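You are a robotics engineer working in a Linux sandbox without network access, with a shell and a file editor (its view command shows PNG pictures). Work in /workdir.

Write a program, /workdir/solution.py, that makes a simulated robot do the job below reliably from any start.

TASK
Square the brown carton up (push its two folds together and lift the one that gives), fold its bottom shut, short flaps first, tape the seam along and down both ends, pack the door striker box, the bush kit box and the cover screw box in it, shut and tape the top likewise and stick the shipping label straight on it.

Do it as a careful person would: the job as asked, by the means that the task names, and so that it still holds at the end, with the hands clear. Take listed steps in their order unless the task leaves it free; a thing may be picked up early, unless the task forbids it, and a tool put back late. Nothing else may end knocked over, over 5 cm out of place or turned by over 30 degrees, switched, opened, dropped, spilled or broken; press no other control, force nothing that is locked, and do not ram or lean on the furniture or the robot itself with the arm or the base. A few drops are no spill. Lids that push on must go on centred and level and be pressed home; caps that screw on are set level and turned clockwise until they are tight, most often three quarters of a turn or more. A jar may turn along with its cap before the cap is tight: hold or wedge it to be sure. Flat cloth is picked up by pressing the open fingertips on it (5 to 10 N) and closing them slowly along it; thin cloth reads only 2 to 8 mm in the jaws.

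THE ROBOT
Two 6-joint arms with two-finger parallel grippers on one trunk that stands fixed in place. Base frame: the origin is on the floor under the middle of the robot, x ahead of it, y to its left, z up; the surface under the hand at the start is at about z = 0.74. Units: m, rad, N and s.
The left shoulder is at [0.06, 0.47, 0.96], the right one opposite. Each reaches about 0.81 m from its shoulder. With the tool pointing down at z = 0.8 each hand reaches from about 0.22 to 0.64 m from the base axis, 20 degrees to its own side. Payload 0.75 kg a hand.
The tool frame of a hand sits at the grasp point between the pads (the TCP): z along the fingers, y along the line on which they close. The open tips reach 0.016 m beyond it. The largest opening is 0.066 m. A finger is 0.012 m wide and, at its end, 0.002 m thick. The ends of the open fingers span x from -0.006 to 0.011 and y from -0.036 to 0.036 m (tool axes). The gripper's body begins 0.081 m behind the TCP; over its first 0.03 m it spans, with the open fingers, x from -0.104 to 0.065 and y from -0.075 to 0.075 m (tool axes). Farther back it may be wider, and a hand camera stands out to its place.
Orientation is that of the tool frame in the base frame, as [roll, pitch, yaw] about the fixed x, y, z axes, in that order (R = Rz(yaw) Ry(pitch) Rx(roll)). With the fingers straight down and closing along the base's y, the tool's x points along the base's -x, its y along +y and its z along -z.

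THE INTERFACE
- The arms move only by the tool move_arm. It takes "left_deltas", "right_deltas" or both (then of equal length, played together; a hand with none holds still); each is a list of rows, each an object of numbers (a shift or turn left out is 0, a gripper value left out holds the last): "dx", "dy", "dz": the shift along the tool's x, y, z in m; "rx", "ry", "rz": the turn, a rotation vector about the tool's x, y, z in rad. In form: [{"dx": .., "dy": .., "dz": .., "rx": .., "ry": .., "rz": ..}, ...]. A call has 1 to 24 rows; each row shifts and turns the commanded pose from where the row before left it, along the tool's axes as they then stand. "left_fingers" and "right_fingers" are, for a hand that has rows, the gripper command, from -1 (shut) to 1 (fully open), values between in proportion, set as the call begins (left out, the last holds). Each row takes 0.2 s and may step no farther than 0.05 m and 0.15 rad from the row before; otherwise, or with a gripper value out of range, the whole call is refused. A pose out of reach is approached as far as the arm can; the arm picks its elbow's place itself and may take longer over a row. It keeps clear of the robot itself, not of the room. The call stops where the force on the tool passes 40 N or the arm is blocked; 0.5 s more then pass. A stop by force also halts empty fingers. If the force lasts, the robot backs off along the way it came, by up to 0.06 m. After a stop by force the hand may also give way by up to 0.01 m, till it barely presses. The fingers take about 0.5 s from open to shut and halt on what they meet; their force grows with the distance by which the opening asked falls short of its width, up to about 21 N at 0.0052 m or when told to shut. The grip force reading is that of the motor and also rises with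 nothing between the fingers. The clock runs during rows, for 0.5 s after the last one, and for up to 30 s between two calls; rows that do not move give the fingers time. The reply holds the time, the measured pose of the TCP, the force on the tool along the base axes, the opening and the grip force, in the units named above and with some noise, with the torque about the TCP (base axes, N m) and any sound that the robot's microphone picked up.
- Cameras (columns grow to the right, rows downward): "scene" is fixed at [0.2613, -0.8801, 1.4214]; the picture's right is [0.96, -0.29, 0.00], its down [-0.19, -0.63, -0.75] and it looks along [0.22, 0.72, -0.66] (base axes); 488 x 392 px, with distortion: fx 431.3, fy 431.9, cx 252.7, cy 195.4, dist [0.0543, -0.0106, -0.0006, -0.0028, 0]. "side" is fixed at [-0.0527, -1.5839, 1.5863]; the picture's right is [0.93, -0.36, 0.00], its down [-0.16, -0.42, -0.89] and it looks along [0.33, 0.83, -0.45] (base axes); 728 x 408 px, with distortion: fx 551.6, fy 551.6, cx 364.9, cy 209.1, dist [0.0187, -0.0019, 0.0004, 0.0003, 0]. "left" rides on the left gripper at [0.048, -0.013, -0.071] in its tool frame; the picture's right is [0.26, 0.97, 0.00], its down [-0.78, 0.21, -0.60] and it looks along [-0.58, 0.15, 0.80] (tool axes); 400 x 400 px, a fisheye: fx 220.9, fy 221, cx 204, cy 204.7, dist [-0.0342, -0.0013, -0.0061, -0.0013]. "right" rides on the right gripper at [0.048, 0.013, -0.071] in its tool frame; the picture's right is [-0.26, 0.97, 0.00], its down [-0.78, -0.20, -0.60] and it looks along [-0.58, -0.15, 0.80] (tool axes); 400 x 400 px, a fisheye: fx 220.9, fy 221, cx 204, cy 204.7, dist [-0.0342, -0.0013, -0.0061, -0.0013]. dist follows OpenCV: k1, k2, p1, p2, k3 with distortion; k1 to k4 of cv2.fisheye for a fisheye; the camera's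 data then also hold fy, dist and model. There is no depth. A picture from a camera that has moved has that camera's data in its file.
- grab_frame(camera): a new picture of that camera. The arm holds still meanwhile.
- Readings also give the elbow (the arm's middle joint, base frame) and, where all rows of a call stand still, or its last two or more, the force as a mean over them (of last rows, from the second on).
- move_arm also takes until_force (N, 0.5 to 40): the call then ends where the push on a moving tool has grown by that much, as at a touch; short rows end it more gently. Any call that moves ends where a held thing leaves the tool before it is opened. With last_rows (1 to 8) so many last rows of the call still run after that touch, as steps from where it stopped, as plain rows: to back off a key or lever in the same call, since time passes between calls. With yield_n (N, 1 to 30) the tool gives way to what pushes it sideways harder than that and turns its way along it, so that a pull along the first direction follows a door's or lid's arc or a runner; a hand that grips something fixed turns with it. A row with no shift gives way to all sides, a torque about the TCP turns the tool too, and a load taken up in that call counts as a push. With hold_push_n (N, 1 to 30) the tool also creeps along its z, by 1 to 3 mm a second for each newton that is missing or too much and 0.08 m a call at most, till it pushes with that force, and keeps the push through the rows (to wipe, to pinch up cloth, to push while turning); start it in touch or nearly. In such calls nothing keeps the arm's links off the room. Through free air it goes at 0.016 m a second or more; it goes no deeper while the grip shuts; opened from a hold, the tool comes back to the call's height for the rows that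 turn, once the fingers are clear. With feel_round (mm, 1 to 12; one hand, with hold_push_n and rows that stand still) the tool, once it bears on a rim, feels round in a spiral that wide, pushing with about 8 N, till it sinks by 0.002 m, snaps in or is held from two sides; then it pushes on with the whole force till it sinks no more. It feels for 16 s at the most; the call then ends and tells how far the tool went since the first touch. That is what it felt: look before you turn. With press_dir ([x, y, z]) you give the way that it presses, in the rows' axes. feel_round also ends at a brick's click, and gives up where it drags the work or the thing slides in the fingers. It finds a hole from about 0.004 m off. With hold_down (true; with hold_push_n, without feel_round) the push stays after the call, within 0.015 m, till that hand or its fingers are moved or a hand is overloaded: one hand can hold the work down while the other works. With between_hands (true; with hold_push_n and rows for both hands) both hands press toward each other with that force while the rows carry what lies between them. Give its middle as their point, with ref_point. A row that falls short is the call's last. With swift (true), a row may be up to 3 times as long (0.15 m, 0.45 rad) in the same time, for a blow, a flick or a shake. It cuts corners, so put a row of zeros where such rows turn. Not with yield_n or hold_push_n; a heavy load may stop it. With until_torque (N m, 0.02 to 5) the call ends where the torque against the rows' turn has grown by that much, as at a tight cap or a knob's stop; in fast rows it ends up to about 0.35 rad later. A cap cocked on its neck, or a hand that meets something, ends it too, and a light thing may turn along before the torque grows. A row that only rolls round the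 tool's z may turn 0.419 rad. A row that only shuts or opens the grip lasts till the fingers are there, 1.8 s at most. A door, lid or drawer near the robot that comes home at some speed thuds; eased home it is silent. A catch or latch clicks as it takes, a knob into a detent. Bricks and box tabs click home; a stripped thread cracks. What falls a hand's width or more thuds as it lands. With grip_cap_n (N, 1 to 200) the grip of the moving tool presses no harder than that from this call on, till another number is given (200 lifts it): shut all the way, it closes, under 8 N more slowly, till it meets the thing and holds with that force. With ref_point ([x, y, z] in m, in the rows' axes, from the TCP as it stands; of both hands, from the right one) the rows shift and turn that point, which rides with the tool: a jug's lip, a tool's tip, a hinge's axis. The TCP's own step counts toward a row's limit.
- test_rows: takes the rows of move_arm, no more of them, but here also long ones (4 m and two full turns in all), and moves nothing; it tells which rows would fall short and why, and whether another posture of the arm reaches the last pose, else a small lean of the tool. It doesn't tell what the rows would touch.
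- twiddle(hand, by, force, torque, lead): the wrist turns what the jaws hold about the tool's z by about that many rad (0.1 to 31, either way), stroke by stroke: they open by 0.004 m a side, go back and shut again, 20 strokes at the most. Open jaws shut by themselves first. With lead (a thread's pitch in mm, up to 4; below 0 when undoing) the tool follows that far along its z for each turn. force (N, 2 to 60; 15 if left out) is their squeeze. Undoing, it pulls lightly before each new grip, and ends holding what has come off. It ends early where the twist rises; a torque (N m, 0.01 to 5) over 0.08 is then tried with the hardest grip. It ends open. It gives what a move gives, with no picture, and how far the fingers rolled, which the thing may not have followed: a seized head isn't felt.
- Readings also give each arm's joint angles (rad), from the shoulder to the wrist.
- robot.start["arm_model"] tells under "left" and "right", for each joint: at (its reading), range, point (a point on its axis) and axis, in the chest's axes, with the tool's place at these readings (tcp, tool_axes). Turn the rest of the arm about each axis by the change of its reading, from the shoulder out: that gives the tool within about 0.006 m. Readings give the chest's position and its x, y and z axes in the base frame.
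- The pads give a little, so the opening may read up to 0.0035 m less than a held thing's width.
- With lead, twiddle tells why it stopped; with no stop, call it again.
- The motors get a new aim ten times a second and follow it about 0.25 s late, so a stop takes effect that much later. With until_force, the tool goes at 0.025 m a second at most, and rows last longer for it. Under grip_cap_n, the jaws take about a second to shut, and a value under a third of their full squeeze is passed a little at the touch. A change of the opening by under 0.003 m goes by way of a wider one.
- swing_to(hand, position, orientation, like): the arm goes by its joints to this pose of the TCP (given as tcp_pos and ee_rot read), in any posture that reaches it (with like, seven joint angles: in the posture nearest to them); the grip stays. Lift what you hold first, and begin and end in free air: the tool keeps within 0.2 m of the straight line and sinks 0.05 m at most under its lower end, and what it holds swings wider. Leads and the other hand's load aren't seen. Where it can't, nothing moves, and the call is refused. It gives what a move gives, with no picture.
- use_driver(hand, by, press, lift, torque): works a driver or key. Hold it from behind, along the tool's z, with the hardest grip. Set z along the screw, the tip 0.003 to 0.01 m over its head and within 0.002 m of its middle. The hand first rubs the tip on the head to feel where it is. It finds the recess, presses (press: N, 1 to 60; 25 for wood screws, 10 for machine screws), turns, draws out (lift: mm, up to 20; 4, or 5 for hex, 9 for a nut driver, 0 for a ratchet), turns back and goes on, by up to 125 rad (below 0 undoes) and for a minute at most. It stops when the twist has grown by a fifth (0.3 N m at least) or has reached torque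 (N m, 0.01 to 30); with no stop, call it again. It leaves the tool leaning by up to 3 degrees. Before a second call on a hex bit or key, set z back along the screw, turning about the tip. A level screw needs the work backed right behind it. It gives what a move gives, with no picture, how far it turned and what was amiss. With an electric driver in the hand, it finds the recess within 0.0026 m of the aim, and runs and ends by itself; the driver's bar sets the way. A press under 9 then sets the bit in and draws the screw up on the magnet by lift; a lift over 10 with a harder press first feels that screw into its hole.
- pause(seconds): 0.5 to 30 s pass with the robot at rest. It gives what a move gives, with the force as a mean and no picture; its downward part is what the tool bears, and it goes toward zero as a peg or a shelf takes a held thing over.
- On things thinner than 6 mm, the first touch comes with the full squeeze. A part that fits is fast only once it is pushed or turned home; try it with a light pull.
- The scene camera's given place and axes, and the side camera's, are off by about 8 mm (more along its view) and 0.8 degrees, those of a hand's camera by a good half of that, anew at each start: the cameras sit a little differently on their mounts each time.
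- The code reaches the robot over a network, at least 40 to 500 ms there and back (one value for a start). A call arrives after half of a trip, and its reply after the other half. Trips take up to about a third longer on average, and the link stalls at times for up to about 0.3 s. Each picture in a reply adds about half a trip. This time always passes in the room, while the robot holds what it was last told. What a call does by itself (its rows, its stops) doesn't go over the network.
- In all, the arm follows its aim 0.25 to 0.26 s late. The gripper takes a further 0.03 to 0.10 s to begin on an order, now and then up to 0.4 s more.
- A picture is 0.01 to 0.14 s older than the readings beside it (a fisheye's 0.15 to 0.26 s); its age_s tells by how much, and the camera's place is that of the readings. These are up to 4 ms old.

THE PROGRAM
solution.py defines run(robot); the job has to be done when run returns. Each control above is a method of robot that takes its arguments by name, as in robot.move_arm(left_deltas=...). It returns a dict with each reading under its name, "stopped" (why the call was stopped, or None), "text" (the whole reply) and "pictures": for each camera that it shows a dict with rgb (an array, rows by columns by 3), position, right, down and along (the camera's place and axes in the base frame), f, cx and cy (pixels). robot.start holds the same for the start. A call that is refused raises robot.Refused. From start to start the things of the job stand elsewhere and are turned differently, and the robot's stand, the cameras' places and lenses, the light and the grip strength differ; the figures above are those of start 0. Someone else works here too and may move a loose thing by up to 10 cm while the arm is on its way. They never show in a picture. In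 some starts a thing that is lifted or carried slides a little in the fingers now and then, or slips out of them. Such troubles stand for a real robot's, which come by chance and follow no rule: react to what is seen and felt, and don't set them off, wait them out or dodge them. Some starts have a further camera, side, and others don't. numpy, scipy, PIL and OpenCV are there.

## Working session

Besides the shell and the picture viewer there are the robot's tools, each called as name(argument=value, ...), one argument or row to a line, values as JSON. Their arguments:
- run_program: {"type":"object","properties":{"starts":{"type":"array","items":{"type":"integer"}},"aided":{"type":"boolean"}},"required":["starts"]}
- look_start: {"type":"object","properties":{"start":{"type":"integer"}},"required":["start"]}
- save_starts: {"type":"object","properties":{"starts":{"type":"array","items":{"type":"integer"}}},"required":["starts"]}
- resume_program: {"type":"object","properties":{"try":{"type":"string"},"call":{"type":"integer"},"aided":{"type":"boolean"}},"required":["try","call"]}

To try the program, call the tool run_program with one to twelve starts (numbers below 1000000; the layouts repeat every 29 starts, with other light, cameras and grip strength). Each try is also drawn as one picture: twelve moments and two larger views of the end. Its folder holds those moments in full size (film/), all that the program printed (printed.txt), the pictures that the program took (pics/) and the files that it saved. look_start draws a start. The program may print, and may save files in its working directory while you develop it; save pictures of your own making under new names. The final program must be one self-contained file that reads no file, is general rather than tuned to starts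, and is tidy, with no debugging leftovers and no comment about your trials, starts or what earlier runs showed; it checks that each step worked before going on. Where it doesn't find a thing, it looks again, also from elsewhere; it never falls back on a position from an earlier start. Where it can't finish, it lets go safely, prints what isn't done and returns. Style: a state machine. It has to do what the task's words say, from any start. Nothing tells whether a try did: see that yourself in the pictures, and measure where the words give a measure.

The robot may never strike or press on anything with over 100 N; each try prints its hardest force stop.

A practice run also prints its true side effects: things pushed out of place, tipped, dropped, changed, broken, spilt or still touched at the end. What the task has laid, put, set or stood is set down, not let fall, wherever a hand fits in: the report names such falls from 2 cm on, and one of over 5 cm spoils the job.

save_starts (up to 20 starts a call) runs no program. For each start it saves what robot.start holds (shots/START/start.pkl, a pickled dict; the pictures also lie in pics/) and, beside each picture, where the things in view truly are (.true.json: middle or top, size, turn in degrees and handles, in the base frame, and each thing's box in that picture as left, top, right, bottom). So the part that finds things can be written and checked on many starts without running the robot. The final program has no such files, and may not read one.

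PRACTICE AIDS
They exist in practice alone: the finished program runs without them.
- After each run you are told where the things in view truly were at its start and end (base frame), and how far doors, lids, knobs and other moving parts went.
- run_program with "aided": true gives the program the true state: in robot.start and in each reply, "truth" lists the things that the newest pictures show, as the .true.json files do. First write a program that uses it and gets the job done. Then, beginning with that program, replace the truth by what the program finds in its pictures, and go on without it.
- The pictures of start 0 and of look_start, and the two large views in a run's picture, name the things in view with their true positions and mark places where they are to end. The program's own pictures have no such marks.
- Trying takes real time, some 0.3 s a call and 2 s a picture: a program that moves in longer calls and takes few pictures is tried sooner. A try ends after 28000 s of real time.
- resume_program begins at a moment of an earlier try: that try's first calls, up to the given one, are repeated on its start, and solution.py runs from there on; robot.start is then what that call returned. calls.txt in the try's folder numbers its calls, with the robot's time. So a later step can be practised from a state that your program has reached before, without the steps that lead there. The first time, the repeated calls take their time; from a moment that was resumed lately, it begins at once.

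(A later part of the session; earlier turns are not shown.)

```bash
cd /workdir && sed -n 561,1090p solution.py
```

```text
            need = min(self.margin, *(room + 0.02 * np.abs(q - end)[:5].max() for end, room in ends))
            return self.clearance(hand, q, others) > need

        for attempt in range(400 if ends[1][1] > -0.02 and between(self.shape(hand, goal), others) > 0.005 else 0):
            wild = min(attempt / 60, 1)
            shares = np.sort(self.dice.uniform(-0.3, 1.3, min(attempt, 1 + attempt % 2))).clip(0, 1)
            vias = [hand.goal + (goal - hand.goal) * s - np.eye(6)[1] * self.dice.uniform(0.1, 0.3 + wild)
                    + self.dice.normal(size=6) * vec(0.5, 0, 0.4, 0.5, 0.5, 0.5) * wild for s in shares]
            way = [hand.goal, *(np.clip(q, JOINT_MIN + 0.1, JOINT_MAX - 0.1) for q in vias), goal]
            if all(map(free, way[1:-1])) and all(map(free, self.dice.permutation(self.steps(hand, way, 0.5)))):
                return way
        return None

    def steps(self, hand, way, pace=1.0):
        """A way by the joints, cut into steps of a row each."""
        found = []
        for a, b in zip(way, way[1:]):
            poses = [hand.read_pose(q) for q in np.linspace(a, b, 7)]
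            need = max(max(d / 0.045, turn / 0.14) for d, turn in (p.apart(o) for p, o in zip(poses, poses[1:])))
            found += list(np.linspace(a, b, int(max(6 * need, np.abs(b - a).max() / 0.2) / pace) + 2)[1:])
        return found

    def swing(self, hand, q, splits=2):
        hand.trim = np.zeros(6)
        before = hand.goal, hand.trail
        pose = hand.command(q)
        try:
            reply = self.robot.swing_to(hand=hand.side, position=pose.p.tolist(), like=np.insert(q, 2, 0).tolist(),
                                        orientation=Rotation.from_matrix(pose.R).as_euler('xyz').tolist())
        except self.robot.Refused:
            hand.goal, hand.trail = before
            if splits:
                return self.swing(hand, (hand.goal + q) / 2, splits - 1) and self.swing(hand, q, splits - 1)
            return self.play({hand: [(step,) for step in self.steps(hand, [hand.goal, q], 0.5)]})
        hand.told = pose
        self.take(reply)
        return not reply['stopped']

    def run_way(self, hand, way):
        """Goes by rows; only the stretches on which the wrist is nearly straight are swung by the joints."""
        hand.trim, marked = np.zeros(6), [(None, way[0])]
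        for leg, ends in enumerate(zip(way, way[1:])):
            for q in self.steps(hand, ends, 0.6 if len(hand.held) else 1):
                marked.append((leg if min(abs(q[4]), abs(marked[-1][1][4])) < 0.3 else None, q))
        stretches = ((leg, [(q,) for _, q in steps]) for leg, steps in groupby(marked[1:], key=first))
        went = all(self.play({hand: track}) if leg is None else self.swing(hand, *track[-1]) for leg, track in stretches)
        if not went or np.abs(hand.q - way[-1]).max() > 0.25:
            hand.goal = hand.q.copy()
            raise Trouble(f'the {hand.side} arm was stopped on its way')

    def travel(self, goals):
        """Brings hands to postures through free air; a hand that is in the way goes to rest."""
        goals, rested = dict(goals), False
        while goals:
            for hand in list(goals):
                way = self.route(hand, goals[hand], self.shape(self.other(hand)))
                if way:
                    if np.abs(goals.pop(hand) - hand.goal).max() > 1e-3:
                        self.run_way(hand, way)
                    break
            else:
                other = self.other(hand)
                way = None if rested or other.busy else self.route(other, self.rest[other], self.shape(hand))
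                if not way:
                    raise Trouble(f'the {hand.side} arm finds no free way')
                self.run_way(other, way)
                rested = True

    def entries(self, paths, touching=()):
        goals = {hand: self.entry(hand, poses, touching, least=-0.02)[0] for hand, poses in paths.items()}
        if any(q is None for q in goals.values()):
            raise Trouble('the work is out of reach')
        return goals

    def enter(self, paths, touching=(), gaps=None):
        """Brings hands to where their paths begin, in postures from which they can follow them.
        An idle hand that is near the other's path goes to rest."""
        if gaps:
            self.grip(gaps)
        goals = self.entries(paths, touching)
        for hand, poses in paths.items():
            other, postures = self.other(hand), (hand.solve(pose, goals[hand]) for pose in poses)
            if other not in paths and not other.busy \
                    and any(q is not None and between(self.shape(hand, q), self.shape(other)) < 0.025 for q in postures):
                goals = {other: self.rest[other], **goals}
        self.travel(goals)


# ---------------------------------------------------------------- what the things look like

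HALF_LONG, HALF_WIDE, CARD, FLAP = 0.11, 0.075, 0.0034, 0.075
LONG_HINGE, SHORT_HINGE = 0.051, 0.0475
FLAT = 2 * DEG
UPRIGHT, BOTTOM_UP = LONG_HINGE + CARD / 2, LONG_HINGE + FLAP       # how high the carton's middle stands
FLAT_CARTON, CARTON, GUN = 'flat carton', 'carton', 'tape gun'
BOXES = {'door striker box': ('blue', vec(0.11, 0.052, 0.042)), 'bush kit box': ('red', vec(0.07, 0.048, 0.036)),
         'cover screw box': ('green', vec(0.06, 0.04, 0.03))}
LABEL, LABEL_END, FEEDER, FEEDER_SET = vec(0.1, 0.064, 0), vec(-0.037, 0, 0), vec(0.118, 0.12, 0.075), 0.033
HUB, ROLLER, GUN_HEIGHT = vec(0.036, 0.009, 0), vec(0.141, -0.051, 0.001), 0.029
GUN_RESTS = [Pose(Z * z, ry(pitch * DEG) @ rx(roll * DEG)) for z, pitch, roll in        # how the gun can lie on the bench
             ((GUN_HEIGHT, 0, 0), (0.027, -3.8, 180), (0.049, -20.6, -90), (0.077, 25, -90), (0.087, 48.5, -90), (0.046, -6.8, 90))]
HUB_UP, HUB_DOWN = GUN_RESTS[:2]
GUN_BALLS = np.vstack([rod((-0.14, -0.018, 0), (-0.04, -0.018, 0), 0.018, 5), rod((0.036, 0.03, 0), (0.13, -0.04, 0), 0.029, 5)])


def sheet(middle, a, b):
    return np.asarray(middle, float) + np.array([a + b, b - a, -a - b, a - b])


def disc(middle, radius):
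    return np.array([middle + rz(a) @ X * radius for a in np.arange(24) * 15 * DEG])


def cuboid(frame, size):
    """The faces of a box; its frame lies in the middle of its underside."""
    half = np.diag(size) / 2
    return [frame(sheet(half[2] + s * half[i], half[i - 1], half[i - 2])) for i in range(3) for s in (1, -1)]


def carton_faces(frame, opening, upper=(0, 0, 0, 0), lower=(0, 0, 0, 0)):
    """Both sides of each panel. The frame is in the middle, y along the long walls and z through the flaps;
    these are listed in the order +x, +y, -x, -y."""
    along, across = Y * HALF_LONG, vec(np.sin(opening), np.cos(opening), 0) * HALF_WIDE
    faces = []
    for i, (middle, half) in enumerate([(across, along), (along, -across), (-across, -along), (-along, across)]):
        run, hinge = unit(half), SHORT_HINGE if i % 2 else LONG_HINGE
        out = vec(run[1], -run[0], 0)
        faces += [sheet(middle + out * t, half, Z * hinge) for t in (0, CARD)]
        for up, a in ((Z, upper[i]), (-Z, lower[i])):
            reach, side = (up * np.cos(a) - out * np.sin(a)) * FLAP / 2, (out * np.cos(a) + up * np.sin(a)) * CARD / 2
            centre = middle + out * CARD / 2 + up * hinge + reach
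            faces += [sheet(centre + s * side, half - run * 0.003, reach) for s in (1, -1)]
    return list(frame(np.array(faces)))


def lying_frame(place, opening):
    """The frame of a carton that lies on its front wall, whose middle is at `place`."""
    middle = vec(np.cos(opening), 0, np.sin(opening)) * HALF_WIDE + Z * CARD
    return place @ Pose(middle, axes(Y, x=Z))


def flat_faces(place, opening=FLAT):
    return carton_faces(lying_frame(place, opening), opening)


def label_faces(place):
    return [place(sheet(Z * FEEDER[2], X * LABEL[0] / 2, Y * LABEL[1] / 2))]


def drooping_label_faces(label, droop):
    xs = np.linspace(-0.5, 0.5, 5) * LABEL[0]
    edge = np.c_[xs, np.full(5, LABEL[1] / 2), -droop * (xs / LABEL[0] + 0.5) ** 2]
    return [label(np.array([a, b, b * (1, -1, 1), a * (1, -1, 1)])) for a, b in zip(edge, edge[1:])]


def leaflet_faces(place):
    return [place(sheet((0.075, 0, 0.132), vec(0.075, 0, 0.132), Y * 0.21))]


def gun_faces(gun):
    """The red parts of the tape gun: its hub and its handle."""
    return [gun(disc(HUB + Z * 0.025, 0.037))] + cuboid(gun @ Pose((-0.0885, -0.018, -0.015)), (0.125, 0.02, 0.03))


def roll_and_handle(gun, eye):
    """What an eye sees of them; from one side, a grey plate hides most of the roll."""
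    edge = 0.024 if unit(gun.inv(eye))[2] < -0.6 else -1
    upper, lower = (rim[rim[:, 1] > edge - 0.002] for rim in (disc(HUB + Z * z, 0.053) for z in (0.024, -0.024)))
    band = np.stack([upper, lower, np.roll(lower, 1, 0), np.roll(upper, 1, 0)], 1)
    return [gun(face) for face in (upper, lower, *band)] + gun_faces(gun)[1:]


def lying_gun_faces(place):
    return gun_faces(place + Z * GUN_HEIGHT)


def bulk(name, place, height=0.18):
    """The room that a thing takes up."""
    parts = {FLAT_CARTON: [(HALF_WIDE, 0, (0.37, 0.252, 0.012))], CARTON: [(0, 0, (0.157, 0.227, height))],
             GUN: [(-0.09, -0.018, (0.125, 0.024, 0.046)), (0.028, 0.009, (0.12, 0.1, 0.058)), (0.11, -0.035, (0.09, 0.06, 0.058))],
             'label': [(FEEDER_SET, 0, FEEDER), (-0.035, 0, (0.03, LABEL[1], FEEDER[2]))],
             'leaflet': [(0.095 + 0.018 * k, 0, (0.19 - 0.036 * k, 0.42, 0.067 * (k + 1))) for k in range(4)]}
    return [Block(place @ Pose((x, y, 0)), size) for x, y, size in parts[name]]


# ---------------------------------------------------------------- finding and measuring

TINTS = {'brown': (1, 0, -1), 'red': (1, -1.3, 0.3), 'green': (-0.7, 1, -0.3), 'blue': (-0.7, -0.3, 1),
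         'white': (0, 0.3, 0.7)}
SEARCH_MIN, SEARCH_MAX = vec(0.2, -0.85), vec(0.95, 0.5)


def tint(view, colour):
    """A picture that is the brighter the more a pixel has of the colour."""
    return cv2.GaussianBlur(view.rgb.astype(np.float32) @ np.float32(TINTS[colour]), (0, 0), 0.7)


def level_grid(low, high, step, z):
    xs, ys = np.meshgrid(np.arange(low[0], high[0], step), np.arange(low[1], high[1], step))
    return np.dstack([xs, ys, np.full_like(xs, z)])


def colour_mask(view, colour):
    rgb = cv2.GaussianBlur(view.rgb.astype(np.float32), (0, 0), 0.7) + 10
    seen = view.sample(rgb, level_grid((0.27, -0.7), (0.75, 0.4), 0.01, BENCH)).reshape(-1, 3)
    grey = seen[(seen.min(1) > 65) & (seen.max(1) < 1.3 * seen.min(1))]
    r, g, b = np.log(rgb / (np.median(grey, 0) if len(grey) > 50 else 150)).transpose(2, 0, 1)
    masks = {'brown': (r - b > 0.3) & (r - b < 1.0) & (r - g > 0.1) & (r - g < 0.45) & (g - b > 0.12) & (r > -0.6),
             'red': (r - g > 0.45) & (g - b < 0.4 * (r - g)),
             'orange': (r - b > 1.0) & (r - g > 0.3),
             'green': (g - r > 0.17) & (g - b > 0.1),
             'blue': (b - r > 0.35) & (b - g > 0.14),
             'white': (r > 0.18) & (b > 0)}
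    return masks[colour].astype(np.uint8)


def blobs(view, mask, z, least, most):
    """The patches of a mask that lie over the bench and cover a fitting area: (middle, filled patch)."""
    for contour in cv2.findContours(mask, cv2.RETR_EXTERNAL, cv2.CHAIN_APPROX_SIMPLE)[0]:
        hull = cv2.convexHull(contour)[:, 0]
        if len(hull) < 3 or view.rays(hull)[:, 2].max() > -0.1:
            continue
        ground = view.on_level(hull, z)
        middle = (ground.min(0) + ground.max(0)) / 2
        if least < cv2.contourArea(np.float32(ground[:, :2])) < most \
                and (middle[:2] > SEARCH_MIN).all() and (middle[:2] < SEARCH_MAX).all():
            yield middle, cv2.fillConvexPoly(np.zeros_like(mask), hull, 1)


def match(view, mask, faces_at, near, span, yaws, step, rim):
    """Where on the bench, within `span` of `near`, a shape best covers a mask: (score up to 1, place)."""
    level = np.vstack(faces_at(on_bench(0, 0, 0)))[:, 2].mean()
    lens, shadows = view.pose.p, []
    for yaw in yaws:
        faces = faces_at(on_bench(near[0], near[1], yaw))
        shadows.append([(lens + (f - lens) * (level - lens[2]) / (f[:, 2:] - lens[2]))[:, :2] - near[:2] for f in faces])
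    half = int((max(np.abs(np.vstack(s)).max() for s in shadows) + rim) / step) + 1
    low = near[:2] - span
    ground = view.sample(mask.astype(np.float32), level_grid(low - half * step, near[:2] + span + half * step, step, level))
    best = -1.0, None
    for yaw, shadow in zip(yaws, shadows):
        inside = np.zeros((2 * half + 1, 2 * half + 1), np.float32)
        for face in shadow:
            cv2.fillConvexPoly(inside, np.int32((face / step + half) * 16), 1, shift=4)
        around = cv2.dilate(inside, np.ones((2 * int(rim / step) + 1,) * 2)) - inside
        scores = cv2.matchTemplate(ground, inside / inside.sum() - 0.6 * around / around.sum(), cv2.TM_CCORR)
        _, score, _, cell = cv2.minMaxLoc(scores)
        if score > best[0]:
            best = score, on_bench(*(low + vec(*cell) * step), yaw)
    return best


def outline(view, faces):
    """Points on the outline of a shape that the robot does not hide: weights of its corners, and outward normals."""
    corners, weights, runs = np.vstack(faces), [], []
    canvas = np.zeros((view.rgb.shape[0] * 4, view.rgb.shape[1] * 4), np.uint8)
    spacing, pick, first = norm(np.ptp(corners, axis=0)) / 45, np.eye(len(corners)), 0
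    for face in faces:
        border = []
        for k in range(len(face)):
            a, b = first + k, first + (k + 1) % len(face)
            count = int(norm(corners[b] - corners[a]) / spacing) + 1
            shares = (np.arange(count)[:, None] + 0.5) / count
            weights.append(pick[a] * (1 - shares) + pick[b] * shares)
            runs.append(np.tile(corners[b] - corners[a], (count, 1)))
            border += [corners[a], weights[-1] @ corners]
        first += len(face)
        cv2.fillPoly(canvas, [np.int32(np.clip(view.project(np.vstack(border)), -2000, 2000) * 64)], 1, shift=4)
    weights = np.vstack(weights)
    points = weights @ corners
    pixels = view.project(points)
    run = view.project(points + np.vstack(runs) * 0.01) - pixels
    normals = run[:, ::-1] * (1, -1) / (np.linalg.norm(run, axis=1, keepdims=True) + 1e-9)
    behind, ahead = (cv2.remap(canvas, np.float32([(pixels + s * d * normals) * 4 for d in (0.5, 1.5, 3, 5)]), None,
                               cv2.INTER_NEAREST).mean(0) for s in (-1, 1))
    keep = (np.abs(behind - ahead) == 1) & view.shows(points)
    return weights[keep], (normals * (behind - ahead)[:, None])[keep]


def edges(image, pixels, normals, reach):
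    """How far along each normal the picture falls off most steeply, and whether it does so clearly."""
    steps = np.arange(-reach - 1, reach + 1.1, 0.25)
    profiles = cv2.remap(image, np.float32(pixels[:, None] + normals[:, None] * steps[:, None]), None,
                         cv2.INTER_LINEAR, borderMode=cv2.BORDER_REPLICATE)
    fall = profiles[:, :-8] - profiles[:, 8:]
    best = (fall * (1 - 0.3 * (steps[4:-4] / reach) ** 2)).argmax(1)
    return steps[best + 4], fall[np.arange(len(best)), best] > 6


class Fit:
    """Lays the outline of `build(values)` on the edges in some views. `spread` is how far the guess may be off;
    `shares` tells for each view how much of the outline was met, `doubt` how well each value is known."""

    def __init__(self, views, colour, build, guess, spread, reaches=(24, 12, 6, 3, 3)):
        guess, spread = np.array(guess, float), np.array(spread, float)
        images, worth = [tint(view, colour) for view in views], np.array([1 if view.hand else 0.2 for view in views])
        x = np.zeros(len(guess))
        for reach in reaches:
            faces, found = build(guess + x * spread), []
            for view, image in zip(views, images):
                weights, normals = outline(view, faces)
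                pixels = view.project(weights @ np.vstack(faces))
                off, clear = edges(image, pixels, normals, reach) if len(pixels) else (pixels[:, 0], np.zeros(0, bool))
                found.append((weights[clear], normals[clear], ((pixels * normals).sum(1) + off)[clear], len(clear)))

            def misses(x):
                corners = np.vstack(build(guess + x * spread))
                return [(view.project(w @ corners) * n).sum(1) - at for view, (w, n, at, _) in zip(views, found)]

            miss = np.concatenate(misses(x))
            slope = np.stack([np.concatenate(misses(x + d)) - miss for d in np.eye(len(x)) * 1e-3], 1) * 1e3
            weight = np.repeat(worth, [len(f[2]) for f in found])
            step = np.zeros(len(x))
            for scale in np.geomspace(reach, max(reach / 8, 0.6), 15):
                trust = slope.T * weight / (1 + ((miss + slope @ step) / scale) ** 2) ** 2 / (3 * scale) ** 2
                knowledge = trust @ slope + np.eye(len(x))
                step = -np.linalg.solve(knowledge, trust @ miss + x)
            x = x + step
        middle = np.vstack(faces).mean(0)
        slack = [0.8 + (0.0008 if view.hand else 0.003) * view.f[0] / norm(middle - view.pose.p) for view in views]
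        met = np.array([(np.abs(m) < s).sum() for m, s in zip(misses(x), slack)])
        self.counts = np.array([f[3] for f in found])
        self.values, self.doubt = guess + x * spread, np.sqrt(np.diag(np.linalg.inv(knowledge))) * spread
        self.shares, self.share = met / np.maximum(self.counts, 1), worth @ met / max(worth @ self.counts, 20)


def flat_values(place):
    return vec(place.p[0], place.p[1], place.yaw)


def fit_place(views, colour, faces_at, place):
    lift = Z * (place.p[2] - BENCH)
    fit = Fit(views, colour, lambda v: faces_at(on_bench(*v[:3]) + lift + Z * v[3]), [*flat_values(place), 0], (0.03, 0.03, 0.3, 0.0006))
    return fit, on_bench(*fit.values[:3]) + lift


def turns(first, last, step):
    return np.arange(first, last, step) * DEG


def best_of(matches, least):
    score, place = max(matches, key=lambda m: m[0], default=(0, None))
    return place if score > least else None


def spot_flat(view):
    middle, span = (SEARCH_MIN + SEARCH_MAX) / 2, (SEARCH_MAX - SEARCH_MIN) / 2
    return best_of([match(view, colour_mask(view, 'brown'), flat_faces, middle, span, turns(0, 180, 3), 0.005, 0.02)], 0.5)


def right_way_round(views, place):
    """The flat carton fits its outline both ways round; the dark slots between its upper flaps tell which it is."""
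    def slots(place):
        darkness = 0.0
        for view in views:
            for v in (-0.11, -0.095, -0.08, -0.065, 0.065, 0.08, 0.095, 0.11):
                line = place(np.linspace((0.028, v, 0.011), (0.052, v, 0.011), 25))
                if view.shows(line).all():
                    red = view.sample(view.rgb, line[None])[0, :, 0]
                    darkness += 1 - red.min() / (np.median(red) + 1)
        return darkness

    turned = place @ Pose(X * 2 * HALF_WIDE, rz(np.pi))
    return turned if slots(turned) > 1.3 * slots(place) + 0.3 else place


def fit_flat(views, place):
    for _ in range(2):
        fit, place = fit_place(views, 'brown', flat_faces, right_way_round(views, place))
    return fit, place


def spot_box(view, colour, size, avoid):
    top, found = size[0] * size[1], []
    mask = cv2.morphologyEx(colour_mask(view, colour), cv2.MORPH_CLOSE, np.ones((5, 5)))
    for middle, patch in blobs(view, mask, BENCH + size[2] / 2, 0.15 * top, 4.5 * top):
        if all(block.distance(np.r_[middle, 0.025][None]) > 0 for block in avoid):
            found.append(match(view, patch, lambda p: cuboid(p, size), middle, 0.04, turns(0, 180, 7.5), 0.002, 0.01))
    return best_of(found, 0.2)


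def red_spots(view, least):
    return [middle for middle, _ in blobs(view, colour_mask(view, 'red'), BENCH + 0.05, least, 0.02)]


def spot_gun(view):
    return best_of([match(view, colour_mask(view, 'red'), lying_gun_faces, middle, 0.1, turns(0, 360, 5), 0.003, 0.012)
                    for middle in red_spots(view, 0.002)], 0.35)


def fallen_gun(view):
    """The gun's place and rest, however it lies, or None."""
    mask, found = colour_mask(view, 'red') | colour_mask(view, 'orange'), []
    for middle, rest in product(red_spots(view, 0.001), GUN_RESTS):
        def faces(place):
            return roll_and_handle(place @ rest, view.pose.p)

        score, place = match(view, mask, faces, middle, 0.12, turns(0, 360, 5), 0.003, 0.012)
        if score > 0.4:
            fit, place = fit_place([view], 'brown', faces, place)
            found.append((fit.share * min(score / 0.5, 1), (place, rest)))
    return best_of(found, 0.6)


def spot_label(view):
    """The label's place has its x toward the feeder, whose dark top shows round it."""
    white = cv2.morphologyEx(colour_mask(view, 'white'), cv2.MORPH_CLOSE, np.ones((5, 5)))
    light, found = view.rgb.max(2), []
    border = np.array([(x, y, FEEDER[2]) for x in (-0.01, 0.02, 0.05, 0.07) for y in (-0.048, 0.048)] + [(0.068, 0, FEEDER[2])])
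    for middle, patch in blobs(view, white, BENCH + FEEDER[2], 0.003, 0.012):
        score, place = match(view, patch, label_faces, middle, 0.03, turns(-88, 90, 4), 0.002, 0.008)
        found.append((score - view.sample(light, place(border)[None]).mean() / light[patch > 0].mean(), place))
    return best_of(found, 0.15)


def spot_leaflet(view):
    """The leaflet stands up, so it is matched in the picture itself: white within its rim, not white around it."""
    white = cv2.morphologyEx(colour_mask(view, 'white'), cv2.MORPH_OPEN, np.ones((3, 3)))
    for contour in cv2.findContours(white, cv2.RETR_EXTERNAL, cv2.CHAIN_APPROX_SIMPLE)[0]:
        cv2.fillConvexPoly(white, cv2.convexHull(contour), 1)
    corners = leaflet_faces(Pose())[0]
    rim = np.linspace(corners, np.roll(corners, 1, 0), 8, endpoint=False).reshape(-1, 3) - corners.mean(0)
    spots = corners.mean(0) + np.vstack([rim * size for size in (0.4, 0.8, 0.95, 1.05, 1.2)])
    weights = np.repeat((1, 1, 1, -1, -1), len(rim)) / (3 * len(rim))
    best = vec(0.75, -0.15, 0)
    for span in (0.4, 0.12, 0.03):
        options = best + np.array(list(product(np.linspace(-span, span, 15), repeat=3))) * (0.6, 1, 2)
        scores = view.sample(white, np.array([on_bench(*option)(spots) for option in options])) @ weights
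        best = options[scores.argmax()]
    return on_bench(*best) if scores.max() > 0.8 else None


def bench_edge(views):
    """How far ahead the bench begins: there the views agree on a straight step from dark to light."""
    grid, votes = level_grid((0.15, -0.5), (0.37, 0.3), 0.004, BENCH)[::10], 0
    for view in views:
        light = np.log(view.rgb.min(2) + np.float32(20))
        steps = np.clip(view.sample(light, grid + X * 0.006) - view.sample(light, grid - X * 0.006), -0.25, 0.25)
        steep = np.linalg.norm(grid - view.pose.p, axis=2) < 2.5 * (view.pose.p[2] - BENCH)
        votes += (steps * steep * view.shows(grid.reshape(-1, 3)).reshape(steep.shape)).sum(0)
    return grid[0, votes.argmax(), 0]


def taped(views, top, start, end, normal, dip):
    """Whether a line on the carton differs in hue, all along, from the card beside it, and the contrast nowhere
    dips under a share of what it is before and after. Where the tape glares, a view tells nothing."""
    across, found = np.outer((-0.014, -0.008, 0.008, 0.014, 0.033, 0.04), X), []
    logs = [np.log(cv2.GaussianBlur(view.rgb.astype(np.float32), (0, 0), 1) + 5) for view in views]
    for spot in np.linspace(start, end, 21):
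        sides, contrasts = (top(spot + across), top(spot - across)), []
        for view, log in zip(views, logs):
            seen = [view.sample(log, points[None])[0] for points in sides if view.shows(points).all()]
            steps = [colours[:4].mean(0) - colours[4:].mean(0) for colours in seen]
            if any(step[1] < 0.06 for step in steps) and unit(view.pose.p - top(spot)) @ top.R @ normal > 0.3:
                contrasts.append(min(norm(step[::2] - step[1]) for step in steps))
        found += sorted(contrasts)[-1:]
    return len(found) > 3 and all(c > max(0.06, dip * min(max(found[:i + 1]), max(found[i:]))) for i, c in enumerate(found))


def gun_in_hand(view, grip):
    """The gun's frame in the hand that took the view, or None if it is not there."""
    def slipped(v):
        return grip.inv @ put(grip.p, grip.p + v[:3], rot(v[3:]))

    view.cover, hand = view.cover[:0], view.hand.true_pose(view.q)
    fit = Fit([view], 'red', lambda v: gun_faces(hand @ slipped(v)), np.zeros(6), [0.004] * 3 + [0.1] * 3, (40, 24, 12, 6, 3, 3))
    return slipped(fit.values) if fit.share > 0.45 else None


ARM_SPREAD = vec(10, 10, 10, 40, 40, 40, 6, 6, 4, 8, 8, 4, 4, 4, 8, 8) * 1e-3


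def calibrate(views, place, reaches):
    """Fits the errors of the arms that took the views, and the place of the flat carton that they show."""
    hands = list(dict.fromkeys(view.hand for view in views))

    def build(values):
        for hand, errors in zip(hands, values[3:].reshape(-1, 16)):
            hand.set_errors(errors)
        for view in views:
            view.place()
        return flat_faces(on_bench(*values[:3]))

    fit = Fit(views, 'brown', build, np.r_[flat_values(place), np.zeros(16 * len(hands))],
              np.r_[0.02, 0.02, 0.03, np.tile(ARM_SPREAD, len(hands))], reaches)
    return fit, on_bench(*fit.values[:3])


def mounting(view, place):
    """Where a fixed camera truly is, from the flat carton at a known place."""
    given = view.pose

    def build(values):
        view.pose = Pose(given.p + values[:3], rot(values[3:]) @ given.R)
        return flat_faces(place)

    fit = Fit([view], 'brown', build, np.zeros(6), [0.01] * 3 + [0.04] * 3, (24, 16, 12, 6, 3, 3))
    return view.pose if fit.share > 0.5 else given


def most_telling(arm, postures, count):
    """The postures whose pictures pin down an arm's errors best."""
    probes = [Arm(arm.side) for _ in ARM_SPREAD]
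    for probe, errors in zip(probes, np.diag(ARM_SPREAD)):
        probe.set_errors(errors)
    plain, gains = Arm(arm.side), []
    for q in postures:
        moves = [(plain.true_pose(q) @ plain.lens).inv @ probe.true_pose(q) @ probe.lens for probe in probes]
        slope = np.array([np.r_[move.p / 0.001, rotvec(move.R) / 0.003] for move in moves])
        gains.append(slope @ slope.T)
    gains, known, chosen = np.array(gains), np.eye(16), []
    for _ in range(count):
        best = np.linalg.slogdet(known + gains)[1].argmax()
        known = known + gains[best]
        gains[best] = 0
        chosen.append(postures[best])
    return chosen


LOOKS = {GUN: ('red', lying_gun_faces), 'label': ('white', label_faces)}


class Lookout(Mover):
    """A body that looks for the things of the job and keeps track of where they are."""

    def __init__(self, robot):
        super().__init__(robot)
        self.fixed = [camera for camera in ('scene', 'side') if camera in robot.start['pictures']]
        self.mounts, self.places, self.views, self.brink = {}, {}, [], None
        self.sizes = {name: size for name, (_, size) in BOXES.items()}
```

```bash
cd /workdir && sed -n 1091,1560p solution.py
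```

```text
        self.middle, self.opening, self.flaps = None, FLAT, np.zeros(4)

    def note(self, name, place):
        """Records where a thing stands; with None, that it is in the hands."""
        self.places[name] = place
        if place is None:
            self.room[name] = []
        else:
            self.room[name] = [Block(place, self.sizes[name])] if name in BOXES else bulk(name, place, self.height)

    @property
    def height(self):
        return 0 if self.middle is None else self.middle + LONG_HINGE + CARD / 2 + FLAP * max(np.cos(self.flaps).max(), 0)

    def picture(self, camera):
        if camera in HANDS:
            self.wait(0.5)
        robot_shape = np.vstack([self.shape(hand, hand.q) for hand in self.hands.values()])
        view = View(self.robot.grab_frame(camera=camera)['pictures'][camera], self.hands.get(camera), robot_shape)
        view.pose = self.mounts.get(camera, view.pose)
        return view

    def viewpoints(self, hand, target, distance, slope, but=()):
        """Postures from which a hand's camera sees a point, the handiest first."""
        home, options = hand.heading(target), []
        free_sight = axes(vec(-0.22, -0.06 * hand.sign, 0.97), x=X).T
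        for side, rise, roll, far in product((0, -30, 30, -60, 60), (0, -15, 15, -30, 30), (0, -45, 45, -100, 100), (1, 1.3)):
            sight = aim(home + side, slope + rise, roll)
            lens = target - sight[:, 2] * distance * far
            for q in hand.solutions(put(hand.lens.p, lens, sight @ free_sight)) if slope + rise >= 25 else []:
                options.append((abs(side) / 50 + abs(rise) / 12 + 3 * far + 0.5 * np.abs(q - hand.goal).sum(), q, lens))
        for _, q, lens in sorted(options, key=first):
            others = self.shape(self.other(hand)) if self.other(hand).busy else None
            if abs(q[4]) > 0.35 and self.clearance(hand, q, others) > self.margin + 0.01 \
                    and self.room.distance(rod(lens, target, 0, 12)[:-2], ('bench', 'unseen', *but)) > 0.005:
                yield q

    def look(self, hand, target, distance, slope, but=()):
        q = next(self.viewpoints(hand, target, distance, slope, but), None)
        if q is not None:
            self.travel({hand: q})
        return self.picture(hand.side)

    def nearest_hand(self, point):
        return min(self.hands.values(), key=lambda hand: norm(point - hand.shoulder) + hand.busy)

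    def stand_back(self):
        self.travel({hand: q for hand, q in self.rest.items() if not hand.busy})

    def sweep(self, ys=(0.0, 0.25, -0.25, -0.55)):
        """Pictures of the bench from one place after the other."""
        self.stand_back()
        yield from map(self.picture, self.fixed)
        for y, x in product(ys, (0.35, 0.58)):
            target = vec(x, y, BENCH)
            yield self.look(self.nearest_hand(target), target, 0.4, 55, but=self.room)

    def search(self, name, spot, first=()):
        """Finds a thing, looking again and from elsewhere if need be."""
        for view in chain(first, self.sweep()):
            place = spot(view)
            if place is not None:
                self.note(name, place)
                return place
        raise Trouble(f'the {name} is nowhere to be seen')

    def choose_rest(self, view):
        """Rest postures that hide least of the bench from a fixed camera."""
        bench = level_grid((0.27, -0.65), (0.7, 0.4), 0.04, BENCH).reshape(-1, 3)

        def seen(hand, q):
            view.cover = balls(view.pose.inv, self.shape(hand, q))
            return view.shows(bench).mean() + 0.02 * q[0]

        for hand, rest in self.rest.items():
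            self.rest[hand] = max((np.r_[a, rest[1:]] for a in (0.4, 0, -0.4, -0.8, -1.2)), key=lambda q: seen(hand, q))

    def spotter(self, name):
        if name in BOXES:
            return lambda view: spot_box(view, *BOXES[name], self.room.get(GUN, []))
        return {FLAT_CARTON: spot_flat, GUN: spot_gun, 'label': spot_label, 'leaflet': spot_leaflet}[name]

    def measure(self, name, views):
        """Fits a thing in close views, at its known place or else where it is spotted; True if it is there."""
        for guess in chain([self.places[name]], map(self.spotter(name), views)):
            if guess is None:
                continue
            if name in BOXES:
                colour, upright = BOXES[name]
                fits = [(*fit_place(views, colour, lambda p: cuboid(p, size), guess), size) for size in (upright, upright[[0, 2, 1]])]
                fit, place, size = fits[int(fits[1][0].share > fits[0][0].share + 0.15)]
            elif name == FLAT_CARTON:
                fit, place = fit_flat(views, guess)
            else:
                fit, place = fit_place(views, *LOOKS[name], guess)
            if fit.share > 0.6 and fit.doubt[:2].max() < 0.004:
                if name in BOXES:
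                    self.sizes[name] = size
                self.note(name, place)
                return True
        return False

    def sight(self, name):
        """Goes and measures where a thing lies."""
        for _ in range(3):
            if self.places.get(name) is not None:
                flat = name == FLAT_CARTON
                target = self.places[name](HALF_WIDE * flat, 0, FEEDER[2] if name == 'label' else 0.02)
                hands = self.hands.values() if flat else [self.nearest_hand(target)]
                distance = {FLAT_CARTON: 0.33, GUN: 0.27}.get(name, 0.2)
                if self.measure(name, [self.look(hand, target, distance, 60, but=[name]) for hand in hands]):
                    return self.places[name]
            self.search(name, self.spotter(name))
        raise Trouble(f'the {name} cannot be measured')

    def approaches(self, hand, name):
        """Yields the place of a thing for a hand to go to, till a look from there finds that it has not been moved."""
        confirmed = False
        for _ in range(5):
            place = self.places[name]
            yield place
            if not (self.measure(name, [self.picture(hand.side)]) or confirmed):
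                confirmed = self.sight(name).near(place, 0.01, 8)
            elif self.places[name].near(place, 0.01, 8):
                return
        raise Trouble(f'the {name} does not keep its place')

    def sight_fallen_gun(self):
        """Goes and finds the gun's place and rest after it has left the fingers."""
        self.room[GUN] = [Block(on_bench(0.5, -0.6, 0), (0.56, 0.7, 0.16))]
        for view in self.sweep((-0.5, -0.75, -0.25, 0.1)):
            for slope, spot in product((70, 50), (p for p in red_spots(view, 0.001) if norm(p - self.right.shoulder) < 0.72)):
                found = fallen_gun(self.look(self.right, spot, 0.38, slope, [GUN]))
                if found:
                    self.room[GUN] = [Block(found[0], (0.31, 0.12, balls(found[1], GUN_BALLS)[:, 2:].sum(1).max()))]
                    return found
        raise Trouble('the tape gun is nowhere to be seen')

    def learn_arms(self):
        """Finds the errors of both arms from pictures of the flat carton, and then the bench's near edge in them."""
        place, views = self.places[FLAT_CARTON], []
        for hand in self.hands.values():
            target = place(HALF_WIDE, 0, 0) - Y * hand.sign * 0.04
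            postures = most_telling(hand, list(self.viewpoints(hand, target, 0.28, 65, but=[FLAT_CARTON])), 7)
            while postures:
                postures.sort(key=lambda q: -np.abs(q - hand.goal).sum())
                self.travel({hand: postures.pop()})
                views.append(self.picture(hand.side))
            self.travel({hand: self.rest[hand]})
        fit, place = calibrate(views, place, (45, 25, 12, 6, 3))
        fit, place = calibrate(views, right_way_round(views, place), (45, 25, 12, 6, 3, 3))
        if np.sort(fit.shares)[1] < 0.7:
            for hand in self.hands.values():
                hand.set_errors(np.zeros(16))
            raise Trouble('the pictures of the flat carton do not agree')
        self.note(FLAT_CARTON, place)
        self.brink = bench_edge(views)

    def measure_carton(self, views, loose):
        """Fits the standing carton: its place, how square it is and, within `loose`, its upper flaps."""
        def faces(place, opening=self.opening, flaps=self.flaps):
            lower = np.full(4, 0 if self.middle > UPRIGHT else np.pi / 2)
            return carton_faces(place + Z * self.middle, opening, flaps, lower)

        known = self.places[CARTON]
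        spotted = (match(v, colour_mask(v, 'brown'), faces, known.p, 0.16, known.yaw + turns(-60, 61, 6), 0.005, 0.02)[1]
                   for v in views[::-1])
        for guess in chain([known], spotted):
            fit = Fit(views, 'brown', lambda v: faces(on_bench(*v[:3]), v[3], v[4:]),
                      np.r_[flat_values(guess), self.opening, self.flaps], [0.03, 0.03, 0.2, 0.15] + [loose] * 4,
                      (24, 12, 6, 3, 3))
            if fit.share > 0.6:
                self.opening, self.flaps = fit.values[3], fit.values[4:]
                self.note(CARTON, on_bench(*fit.values[:3]))
                return True
        return False

    def sight_carton(self, flaps, loose=0.05):
        """Goes and measures the standing carton, whose upper flaps should be at about these angles."""
        for slope in (45, 60):
            self.flaps = np.array(flaps) * DEG
            self.note(CARTON, self.places[CARTON])
            target = self.places[CARTON](0, 0, self.height / 2)
            self.views = [self.look(hand, target, 0.33, slope, but=[CARTON]) for hand in self.hands.values() if not hand.busy]
            self.views.append(self.picture('scene'))
            if self.measure_carton(self.views, loose):
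                return self.places[CARTON]
        raise Trouble('the carton does not stand as it should')


# ---------------------------------------------------------------- where the hands go

STATION = on_bench(0.375, -0.09, 30 * DEG)      # where both arms reach all of the seam
CLEARING = on_bench(0.42, -0.52, 45 * DEG)      # where there is room to turn a fallen gun
OUTER_LONG, MID_WIDE, FLOOR = HALF_LONG + CARD, HALF_WIDE + CARD / 2, 2 * CARD
SQUARING = ((2, 22), (6, 22), (10, 20), (15, 18), (22, 15), (30, 12), (45, 8), (60, 5), (72, 4))    # degrees, N
GUN_GRIP = Pose((-0.047, -0.018, 0.002), aim(180, 90))
# The roller's heights on the end walls and the gun's tilts: as level as there is room for, or it twists in the fingers.
NEAR_LEG = {BOTTOM_UP: ((-0.046, 64), (-0.037, 66), (-0.003, 75)), UPRIGHT: ((-0.046, 54), (-0.037, 60), (-0.003, 75))}
FAR_LEG = {BOTTOM_UP: ((-0.007, -84), (-0.026, -84), (-0.046, -83)), UPRIGHT: ((-0.007, -77), (-0.025, -71), (-0.045, -64))}
ON_WALL, HOLDING = OUTER_LONG + 0.0115, 18      # the roller's place at the ends; the left hand's force meanwhile
FINGERTIPS = np.array([(0.0025 + x * (0.0085 + 0.29 * h), y * (0.002 + 0.46 * h), TIP[2] - h)
                       for h in np.linspace(0, 0.03, 31) for x in np.linspace(-1, 1, 17) for y in (-1, 1)])
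LOW_AIMS = ((85, 0), (85, 90), (85, -90), (65, 90), (65, -90), (60, 0), (50, 90), (50, -90), (40, 0))     # dip, roll
FLAT_HALF = vec(HALF_LONG + HALF_WIDE, LONG_HINGE + FLAP, 0)
OVERBENT = (0.165, 0.3, 0.1)                    # the room that the carton needs while its creases are broken


def own_end(hand, frame):
    """A carton's frame, turned so that y points to this hand's end."""
    return frame @ Pose(R=rz(0 if hand.side == LEFT else np.pi))


def end_corner(dip):
    """The edge of the fingertips that leads when the hand dips."""
    return TIP + X * (-0.006 if dip > 0 else 0.011)


def nudging(point, inward, R):
    """Shut fingers against a low edge, just above its foot at `point`; None if they would ride up on it."""
    skin = FINGERTIPS @ R.T
    height, lead = skin[:, 2] - skin[:, 2].min(), skin @ inward
    if lead[height < 0.008].max() - lead[height < 0.001].max() > 0.0065:
        return None
    side = np.cross(Z, inward)
    return Pose(point - inward * lead[height < 0.005].max() - side * (side @ R @ TIP) + Z * (0.0015 - skin[:, 2].min()), R)


def edge_push(hand, places, spot, inward, dip, roll, force):
    """Fingers that come down beside a spot on the edge of a thing and go along with it through some places."""
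    turned = [(place(spot), place.R @ inward) for place in places]
    poses = [nudging(point, way, aim(hand.heading(point), dip, roll)) for point, way in turned]
    if None in poses:
        return None
    before, after = poses[0] - turned[0][1] * 0.01, poses[-1] - turned[-1][1] * 0.008
    pushing = (pose.pushing((way - 0.4 * Z) * force) for pose, (_, way) in zip(poses, turned))
    return [before + Z * 0.05, before, poses[0], *pushing, poses[-1], after, after + Z * 0.07]


def top_drag(hand, start, end, dip, roll):
    """Fingers that press on a point of a thing's top and draw it along."""
    down, drawn = (put(end_corner(dip), point, aim(hand.heading(start), dip, roll)) for point in (start, end))
    return [down + Z * 0.05, down, down.pushing(-8 * Z), drawn.pushing(3 * unit(end - start) - 8 * Z), drawn, drawn + Z * 0.07]


def fold_hold(hand, frame, opening, slant, force=0.0, out=0.0):
    """Shut fingers in the crease of one fold; `slant` is their angle to the long walls, in degrees."""
    corner = Y * HALF_LONG + vec(np.sin(opening * DEG), np.cos(opening * DEG), 0) * HALF_WIDE
    outward = unit(corner) * hand.sign
    R = axes(vec(-np.sin(slant * DEG), -hand.sign * np.cos(slant * DEG), 0), x=Z)
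    pose = frame @ put(TIP + X * 0.0025, corner * hand.sign + outward * (0.002 + out), R)
    return pose.pushing(-force * frame.R @ outward)


def lying_hold(hand, place, opening, force=0.0, out=0.0):
    """The right hand's fold rises as the carton opens; the left hand's stays on the bench, and so do its fingers."""
    slant, down = (54 - 0.1 * opening, 0.25 * force) if hand.side == LEFT else (68 - 0.55 * opening, 0)
    pose = fold_hold(hand, lying_frame(place, opening * DEG), opening, slant, force, out)
    return pose.pushing(pose.push - down * Z)


def standing_hold(hand, place, opening, force=0.0, out=0.0):
    """The carton stands bottom up; the line between the held folds keeps its direction as it opens."""
    def slope(a):
        return np.arctan2(HALF_WIDE * np.sin(a * DEG), HALF_LONG + HALF_WIDE * np.cos(a * DEG))

    turn = slope(90) - slope(opening)
    frame = place @ Pose(Z * BOTTOM_UP, rz(turn) @ rx(np.pi))
    return fold_hold(hand, frame, opening, (15 if hand.side == LEFT else 0) - hand.sign * turn / DEG, force, out)


def standing_up(hand, flat, place):
    opening, force = SQUARING[-1]
    first = lying_frame(flat, opening * DEG)
    over, last = Pose(place(0, 0, 0.22), first.R), place @ Pose(Z * 0.2, rx(np.pi))
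    lying, slant = lying_hold(hand, flat, opening, force), 20 if hand.side == LEFT else 10
    return [lying + Z * 0.1] + [fold_hold(hand, over.toward(last, s), 85, slant, force) for s in np.linspace(0, 1, 7)] \
        + [standing_hold(hand, place, 90, force)]


def clamp(hand, frame, force, dip, out=0.0):
    """Open fingers against a short wall; the frame is in the carton's middle."""
    s, edge = -hand.sign, end_corner(dip)
    pose = frame @ put(edge, (0, s * (OUTER_LONG + out), -edge[0]), aim(-90 * s, dip))
    return pose.pushing(-s * force * frame.R @ Y)


def clamped_way(hand, stages):
    """Comes down, clamps the carton, takes it through stages of (frame, force, dip) and leaves it."""
    (start, _, dip), (end, _, last_dip) = stages[0], stages[-1]
    return [clamp(hand, start, 0, dip, 0.05) + Z * 0.04, clamp(hand, start, 0, dip, 0.02), clamp(hand, start, 0, dip),
            *(clamp(hand, *stage) for stage in stages), clamp(hand, end, 0, last_dip),
            clamp(hand, end, 0, last_dip, 0.025), clamp(hand, end, 0, last_dip, 0.06) + Z * 0.05]


def turning_over(hand, start, end, height):
    low, high = BOTTOM_UP - 0.012, UPRIGHT + 0.012
    turning = [(end @ Pose(Z * height, ry(-a * DEG)), 9, np.interp(a, (0, 150, 180), (25, -25, -45))) for a in range(0, 181, 15)]
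    setting = [(end @ Pose(Z * (high + z), ry(np.pi)), force, -48) for z, force in ((0.012, 8), (0.002, 6))]
    return clamped_way(hand, [(start + Z * low, 9, 25), (start + Z * (low + 0.02), 9, 25), *turning, *setting])


def shifting(hand, start, end, middle, force, reach=OUTER_LONG, dip=30, share=1.0):
    """Fingers on a wall, `reach` from the carton's axis, take the carton along just clear of the bench.
    The hand makes a share of the carton's turn."""
    side, places = -hand.sign * Y, (start.toward(end, s) + Z * (middle + 0.018) for s in np.linspace(0, 1, round(4 / share) + 1))
    frames = [put(side * OUTER_LONG, place(side * reach), rz(place.yaw * share)) for place in places]
    return clamped_way(hand, [(frame, force, dip) for frame in (frames[0] - Z * 0.008, *frames, frames[-1] - Z * 0.008)])


def short_flap(hand, top, angle, off=0.0):
    """Shut fingers on the outside of the short flap at this hand's end."""
    hinge = Pose((0, HALF_LONG, -0.005), rx(angle * DEG))
    dip = np.interp(angle, (0, 90, 135), (25, 48, 62))
    return own_end(hand, top) @ put(TIP, hinge(0, 0.007 + off, 0.06), aim(-90, dip, -45 * hand.sign))


def pinch(hand, top, angle, out=0.0):
    """Fingers on the end of a long flap: the far one for the left hand, the near one for the right."""
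    hinge = own_end(hand, top) @ Pose((MID_WIDE, 0, -0.002), ry(-angle * DEG))
    return hinge @ put(TIP, (0, 0.085 + out, 0.058), aim(-90, 1 + 4 * hand.sign))


def pinching(hand, top):
    return [pinch(hand, top, 0, 0.07) + Z * 0.02, pinch(hand, top, 0, 0.045), *(pinch(hand, top, a) for a in (0, 40, 80))]


def wedge(top, z):
    """Open fingers between the edges of the short flaps, to keep them down."""
    return top @ put(TIP, (-0.028, 0, z), aim(180, 96))


def seam_hold(top, angle, off=0.0, force=0.0):
    """One open finger of the left hand on the far flap; when that is shut, the other is on the near flap."""
    hinge = Pose((MID_WIDE, 0.07, -0.002), ry(-angle * DEG))
    pose = top @ put(TIP + Y * 0.034, hinge(0.002 + 0.005 * angle / 90 + off, 0, 0.044), aim(-90, 56))
    return pose.pushing(-force * top.R @ hinge.R @ X)


def side_hold(top):
    return top @ put(TIP, (0.055, 0.03, 0.001), aim(-150, 45))


def gun_on_seam(top, y, z, tilt):
    """The gun with its roller over the seam; `tilt` leans its nose from straight down toward +y."""
    return top @ put(ROLLER, (0, y, z), rx(tilt * DEG) @ axes(-X, x=-Z))


def facing_end(hand, top):
    """From here a hand's camera sees the end wall between the open fingers."""
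    return [own_end(hand, top) @ put(TIP, (0, OUTER_LONG + 0.07, 0.01), aim(-90, 55))]


def tipped(lying, angle):
    """The gun on its way from lying on its side to standing on its roll."""
    R = lying.R @ ry(angle * DEG / 4) @ rx(-angle * DEG)
    rim = HUB - Z * 0.024 + 0.053 * unit(vec(np.sin(angle * DEG / 4), np.sin(angle * DEG) + 1e-6, 0))
    gun = put(rim, lying(rim), R)
    feet = np.array([rim, (-0.04, 0.022, -GUN_HEIGHT), (0.05, 0.04, -GUN_HEIGHT), (0.15, -0.05, -GUN_HEIGHT)])
    return gun + Z * (BENCH - gun(feet)[:, 2].min())


def on_handle(rest, *grips):
    return [Pose(rest(along, GUN_GRIP.p[1], 0), aim(0, dip - np.arcsin(rest.R[2, 0]) / DEG, roll))
            for along, dip in grips for roll in (0, 180)]


def clearing_ways(place, rest):
    """Ways to slide a fallen gun to the clearing and to lean it, if it stands on edge, till it will lie hub up."""
    arrived, side = Pose(CLEARING.p, place.R), rest.R[1, 2]
    places = [arrived.toward(CLEARING, s) for s in np.linspace(0, 1, 5)]
    places += [CLEARING @ put(-Y * side * 0.027, -Y * side * 0.027, rx(side * a)) for a in turns(15, 46, 15)]
    return [[place @ Pose(grip.p, rx(lean * DEG) @ grip.R), *(p @ grip for p in places)] for lean in (0, -15, 15, -30, 30)
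            for grip in on_handle(rest, (-0.062, 72), (-0.062, 60), (-0.075, 90), (-0.09, 105), (-0.07, 45))]


def flipping_ways(place):
    """Ways to lift a gun that lies hub down by its tail, so that it swings into line with the fingers, and to roll it over."""
    up, grips = place.R @ vec(0.12, 0, 0.3), (place @ grip for grip in on_handle(HUB_DOWN, (-0.12, 50)))
    return [[grip, *(grip @ Pose(R=rz(s * a)) + up for a in turns(0, 181, 90)), grip @ Pose(R=rz(np.pi)) + Z * 0.006]
            for grip in grips for s in (1, -1)]


def box_grip(size, way, dip, shift, skew=0):
    return Pose(R=rz(way * DEG)) @ put(TIP, (shift, 0, size[2] - 0.014), aim(skew, dip))


def aligned(grip):
    """A box turns square to the jaws as they shut on it."""
    return put(TIP, grip(TIP), rz(np.arctan(grip.R[0, 1] / grip.R[1, 1])) @ grip.R)


def packing_grips(size):
    """Grips with which the hand and its cameras fit between the upright flaps."""
    return [box_grip(size, way, 65, max(size[0] / 2 - 0.028, 0.005)) for way in (0, 180)]


def fetching_grips(size):
    end = size[0] / 2 - 0.018
    return [box_grip(size, way, dip, shift, skew) for way in (0, 180) for skew in (0, -15, 15)
            for dip, shift in ((80, 0), (80, -0.018), (80, 0.018), (60, 0), (60, -0.018), (45, -end), (30, -end))]


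def slot(carton, size, grip, y):
    """Where the hand lets a box go: as low as the flaps' rim lets its housing come. At the ends it leans inward."""
    tilt, forward = np.sign(y) * 19 * DEG, Pose(R=rz(0 if grip.R[0, 2] > 0 else np.pi)) @ grip
    lift = FLOOR + size[1] / 2 * abs(np.sin(tilt)) + 0.001
    pose = carton @ Pose((0.034 - forward(TIP)[0], y, lift), rx(tilt)) @ forward
    housing = pose([(-0.111, side, -0.093) for side in (-0.021, 0.021)])[:, 2].min()
    return pose + Z * max(0, BENCH + UPRIGHT + BOTTOM_UP - 0.003 - housing)


def label_grip(skew, roll):
    """Fingers on a corner of the label's free end, one above the other."""
    return put(TIP + X * 0.0025, LABEL_END + Y * 0.016, aim(skew, 0, roll))


def raised(label, tilt, lift=0.0, ahead=0.0):
    """The frame of a label whose free end is bent up and lifted."""
    return label @ put(LABEL_END, LABEL_END + (ahead, 0, lift), ry(tilt * DEG))


def peeling(feeder, grip, tilt):
    label = feeder + Z * FEEDER[2]
    pose, back = raised(label, tilt) @ grip, -(label @ grip).R[:, 2]
    return [pose + back * 0.05 + Z * 0.04, pose + back * 0.035, pose,
            *(raised(label, tilt + 5, *lift) @ grip for lift in ((0.03, 0.005), (0.06, 0.02), (0.11, 0.01)))]


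def label_seat(top):
    """Where the label belongs: on the middle of the far top flap, along the carton."""
    return top @ Pose(X * 0.038, rz(-np.pi / 2))


def laying(top, grip):
    low = raised(label_seat(top), 12, 0.016) @ grip
    return [low + Z * 0.06, low + Z * 0.025, low, low @ Pose(-Z * 0.045), low @ Pose(-Z * 0.07) + Z * 0.08]


def pat(top, x, z=0.0, force=0.0):
    return (label_seat(top) @ put(end_corner(60), (x, 0, z), aim(180, 60))).pushing(-force * Z)


def watching(top):
    """The right hand's way from where it sees the label to where it presses it."""
    return [label_seat(top) @ put(LENS[RIGHT].p, (0.15, 0, 0.2), aim(180, 58)), pat(top, 0.04, 0.03), pat(top, -0.045)]


# ---------------------------------------------------------------- the job

SLOTS = dict(zip(BOXES, (-0.063, 0.062, 0.0)))
SHUT = (90, 90, 90, 90)
GOALS = ('square the carton up', 'tape the bottom', *(f'pack the {name}' for name in BOXES), 'tape the top',
         'put the tape gun back', 'stick the label on')


class Job(Lookout):
    """The state machine. Each state checks its own result and returns the next state, or raises Trouble."""

    def __init__(self, robot):
        super().__init__(robot)
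        self.both = self.left, self.right
        self.goals, self.packed, self.visits, self.setbacks = list(GOALS), [], Counter(), Counter()
        self.standing_place = self.packing_place = self.label_grip = self.box_in_hand = self.failed = None
        self.gun_home = self.gun_grip = self.tipping_place = None
        self.gun_lifted, self.flaps_stuck, self.slides = False, False, 0

    @property
    def top(self):
        return self.places[CARTON] + Z * (self.middle + UPRIGHT)
```

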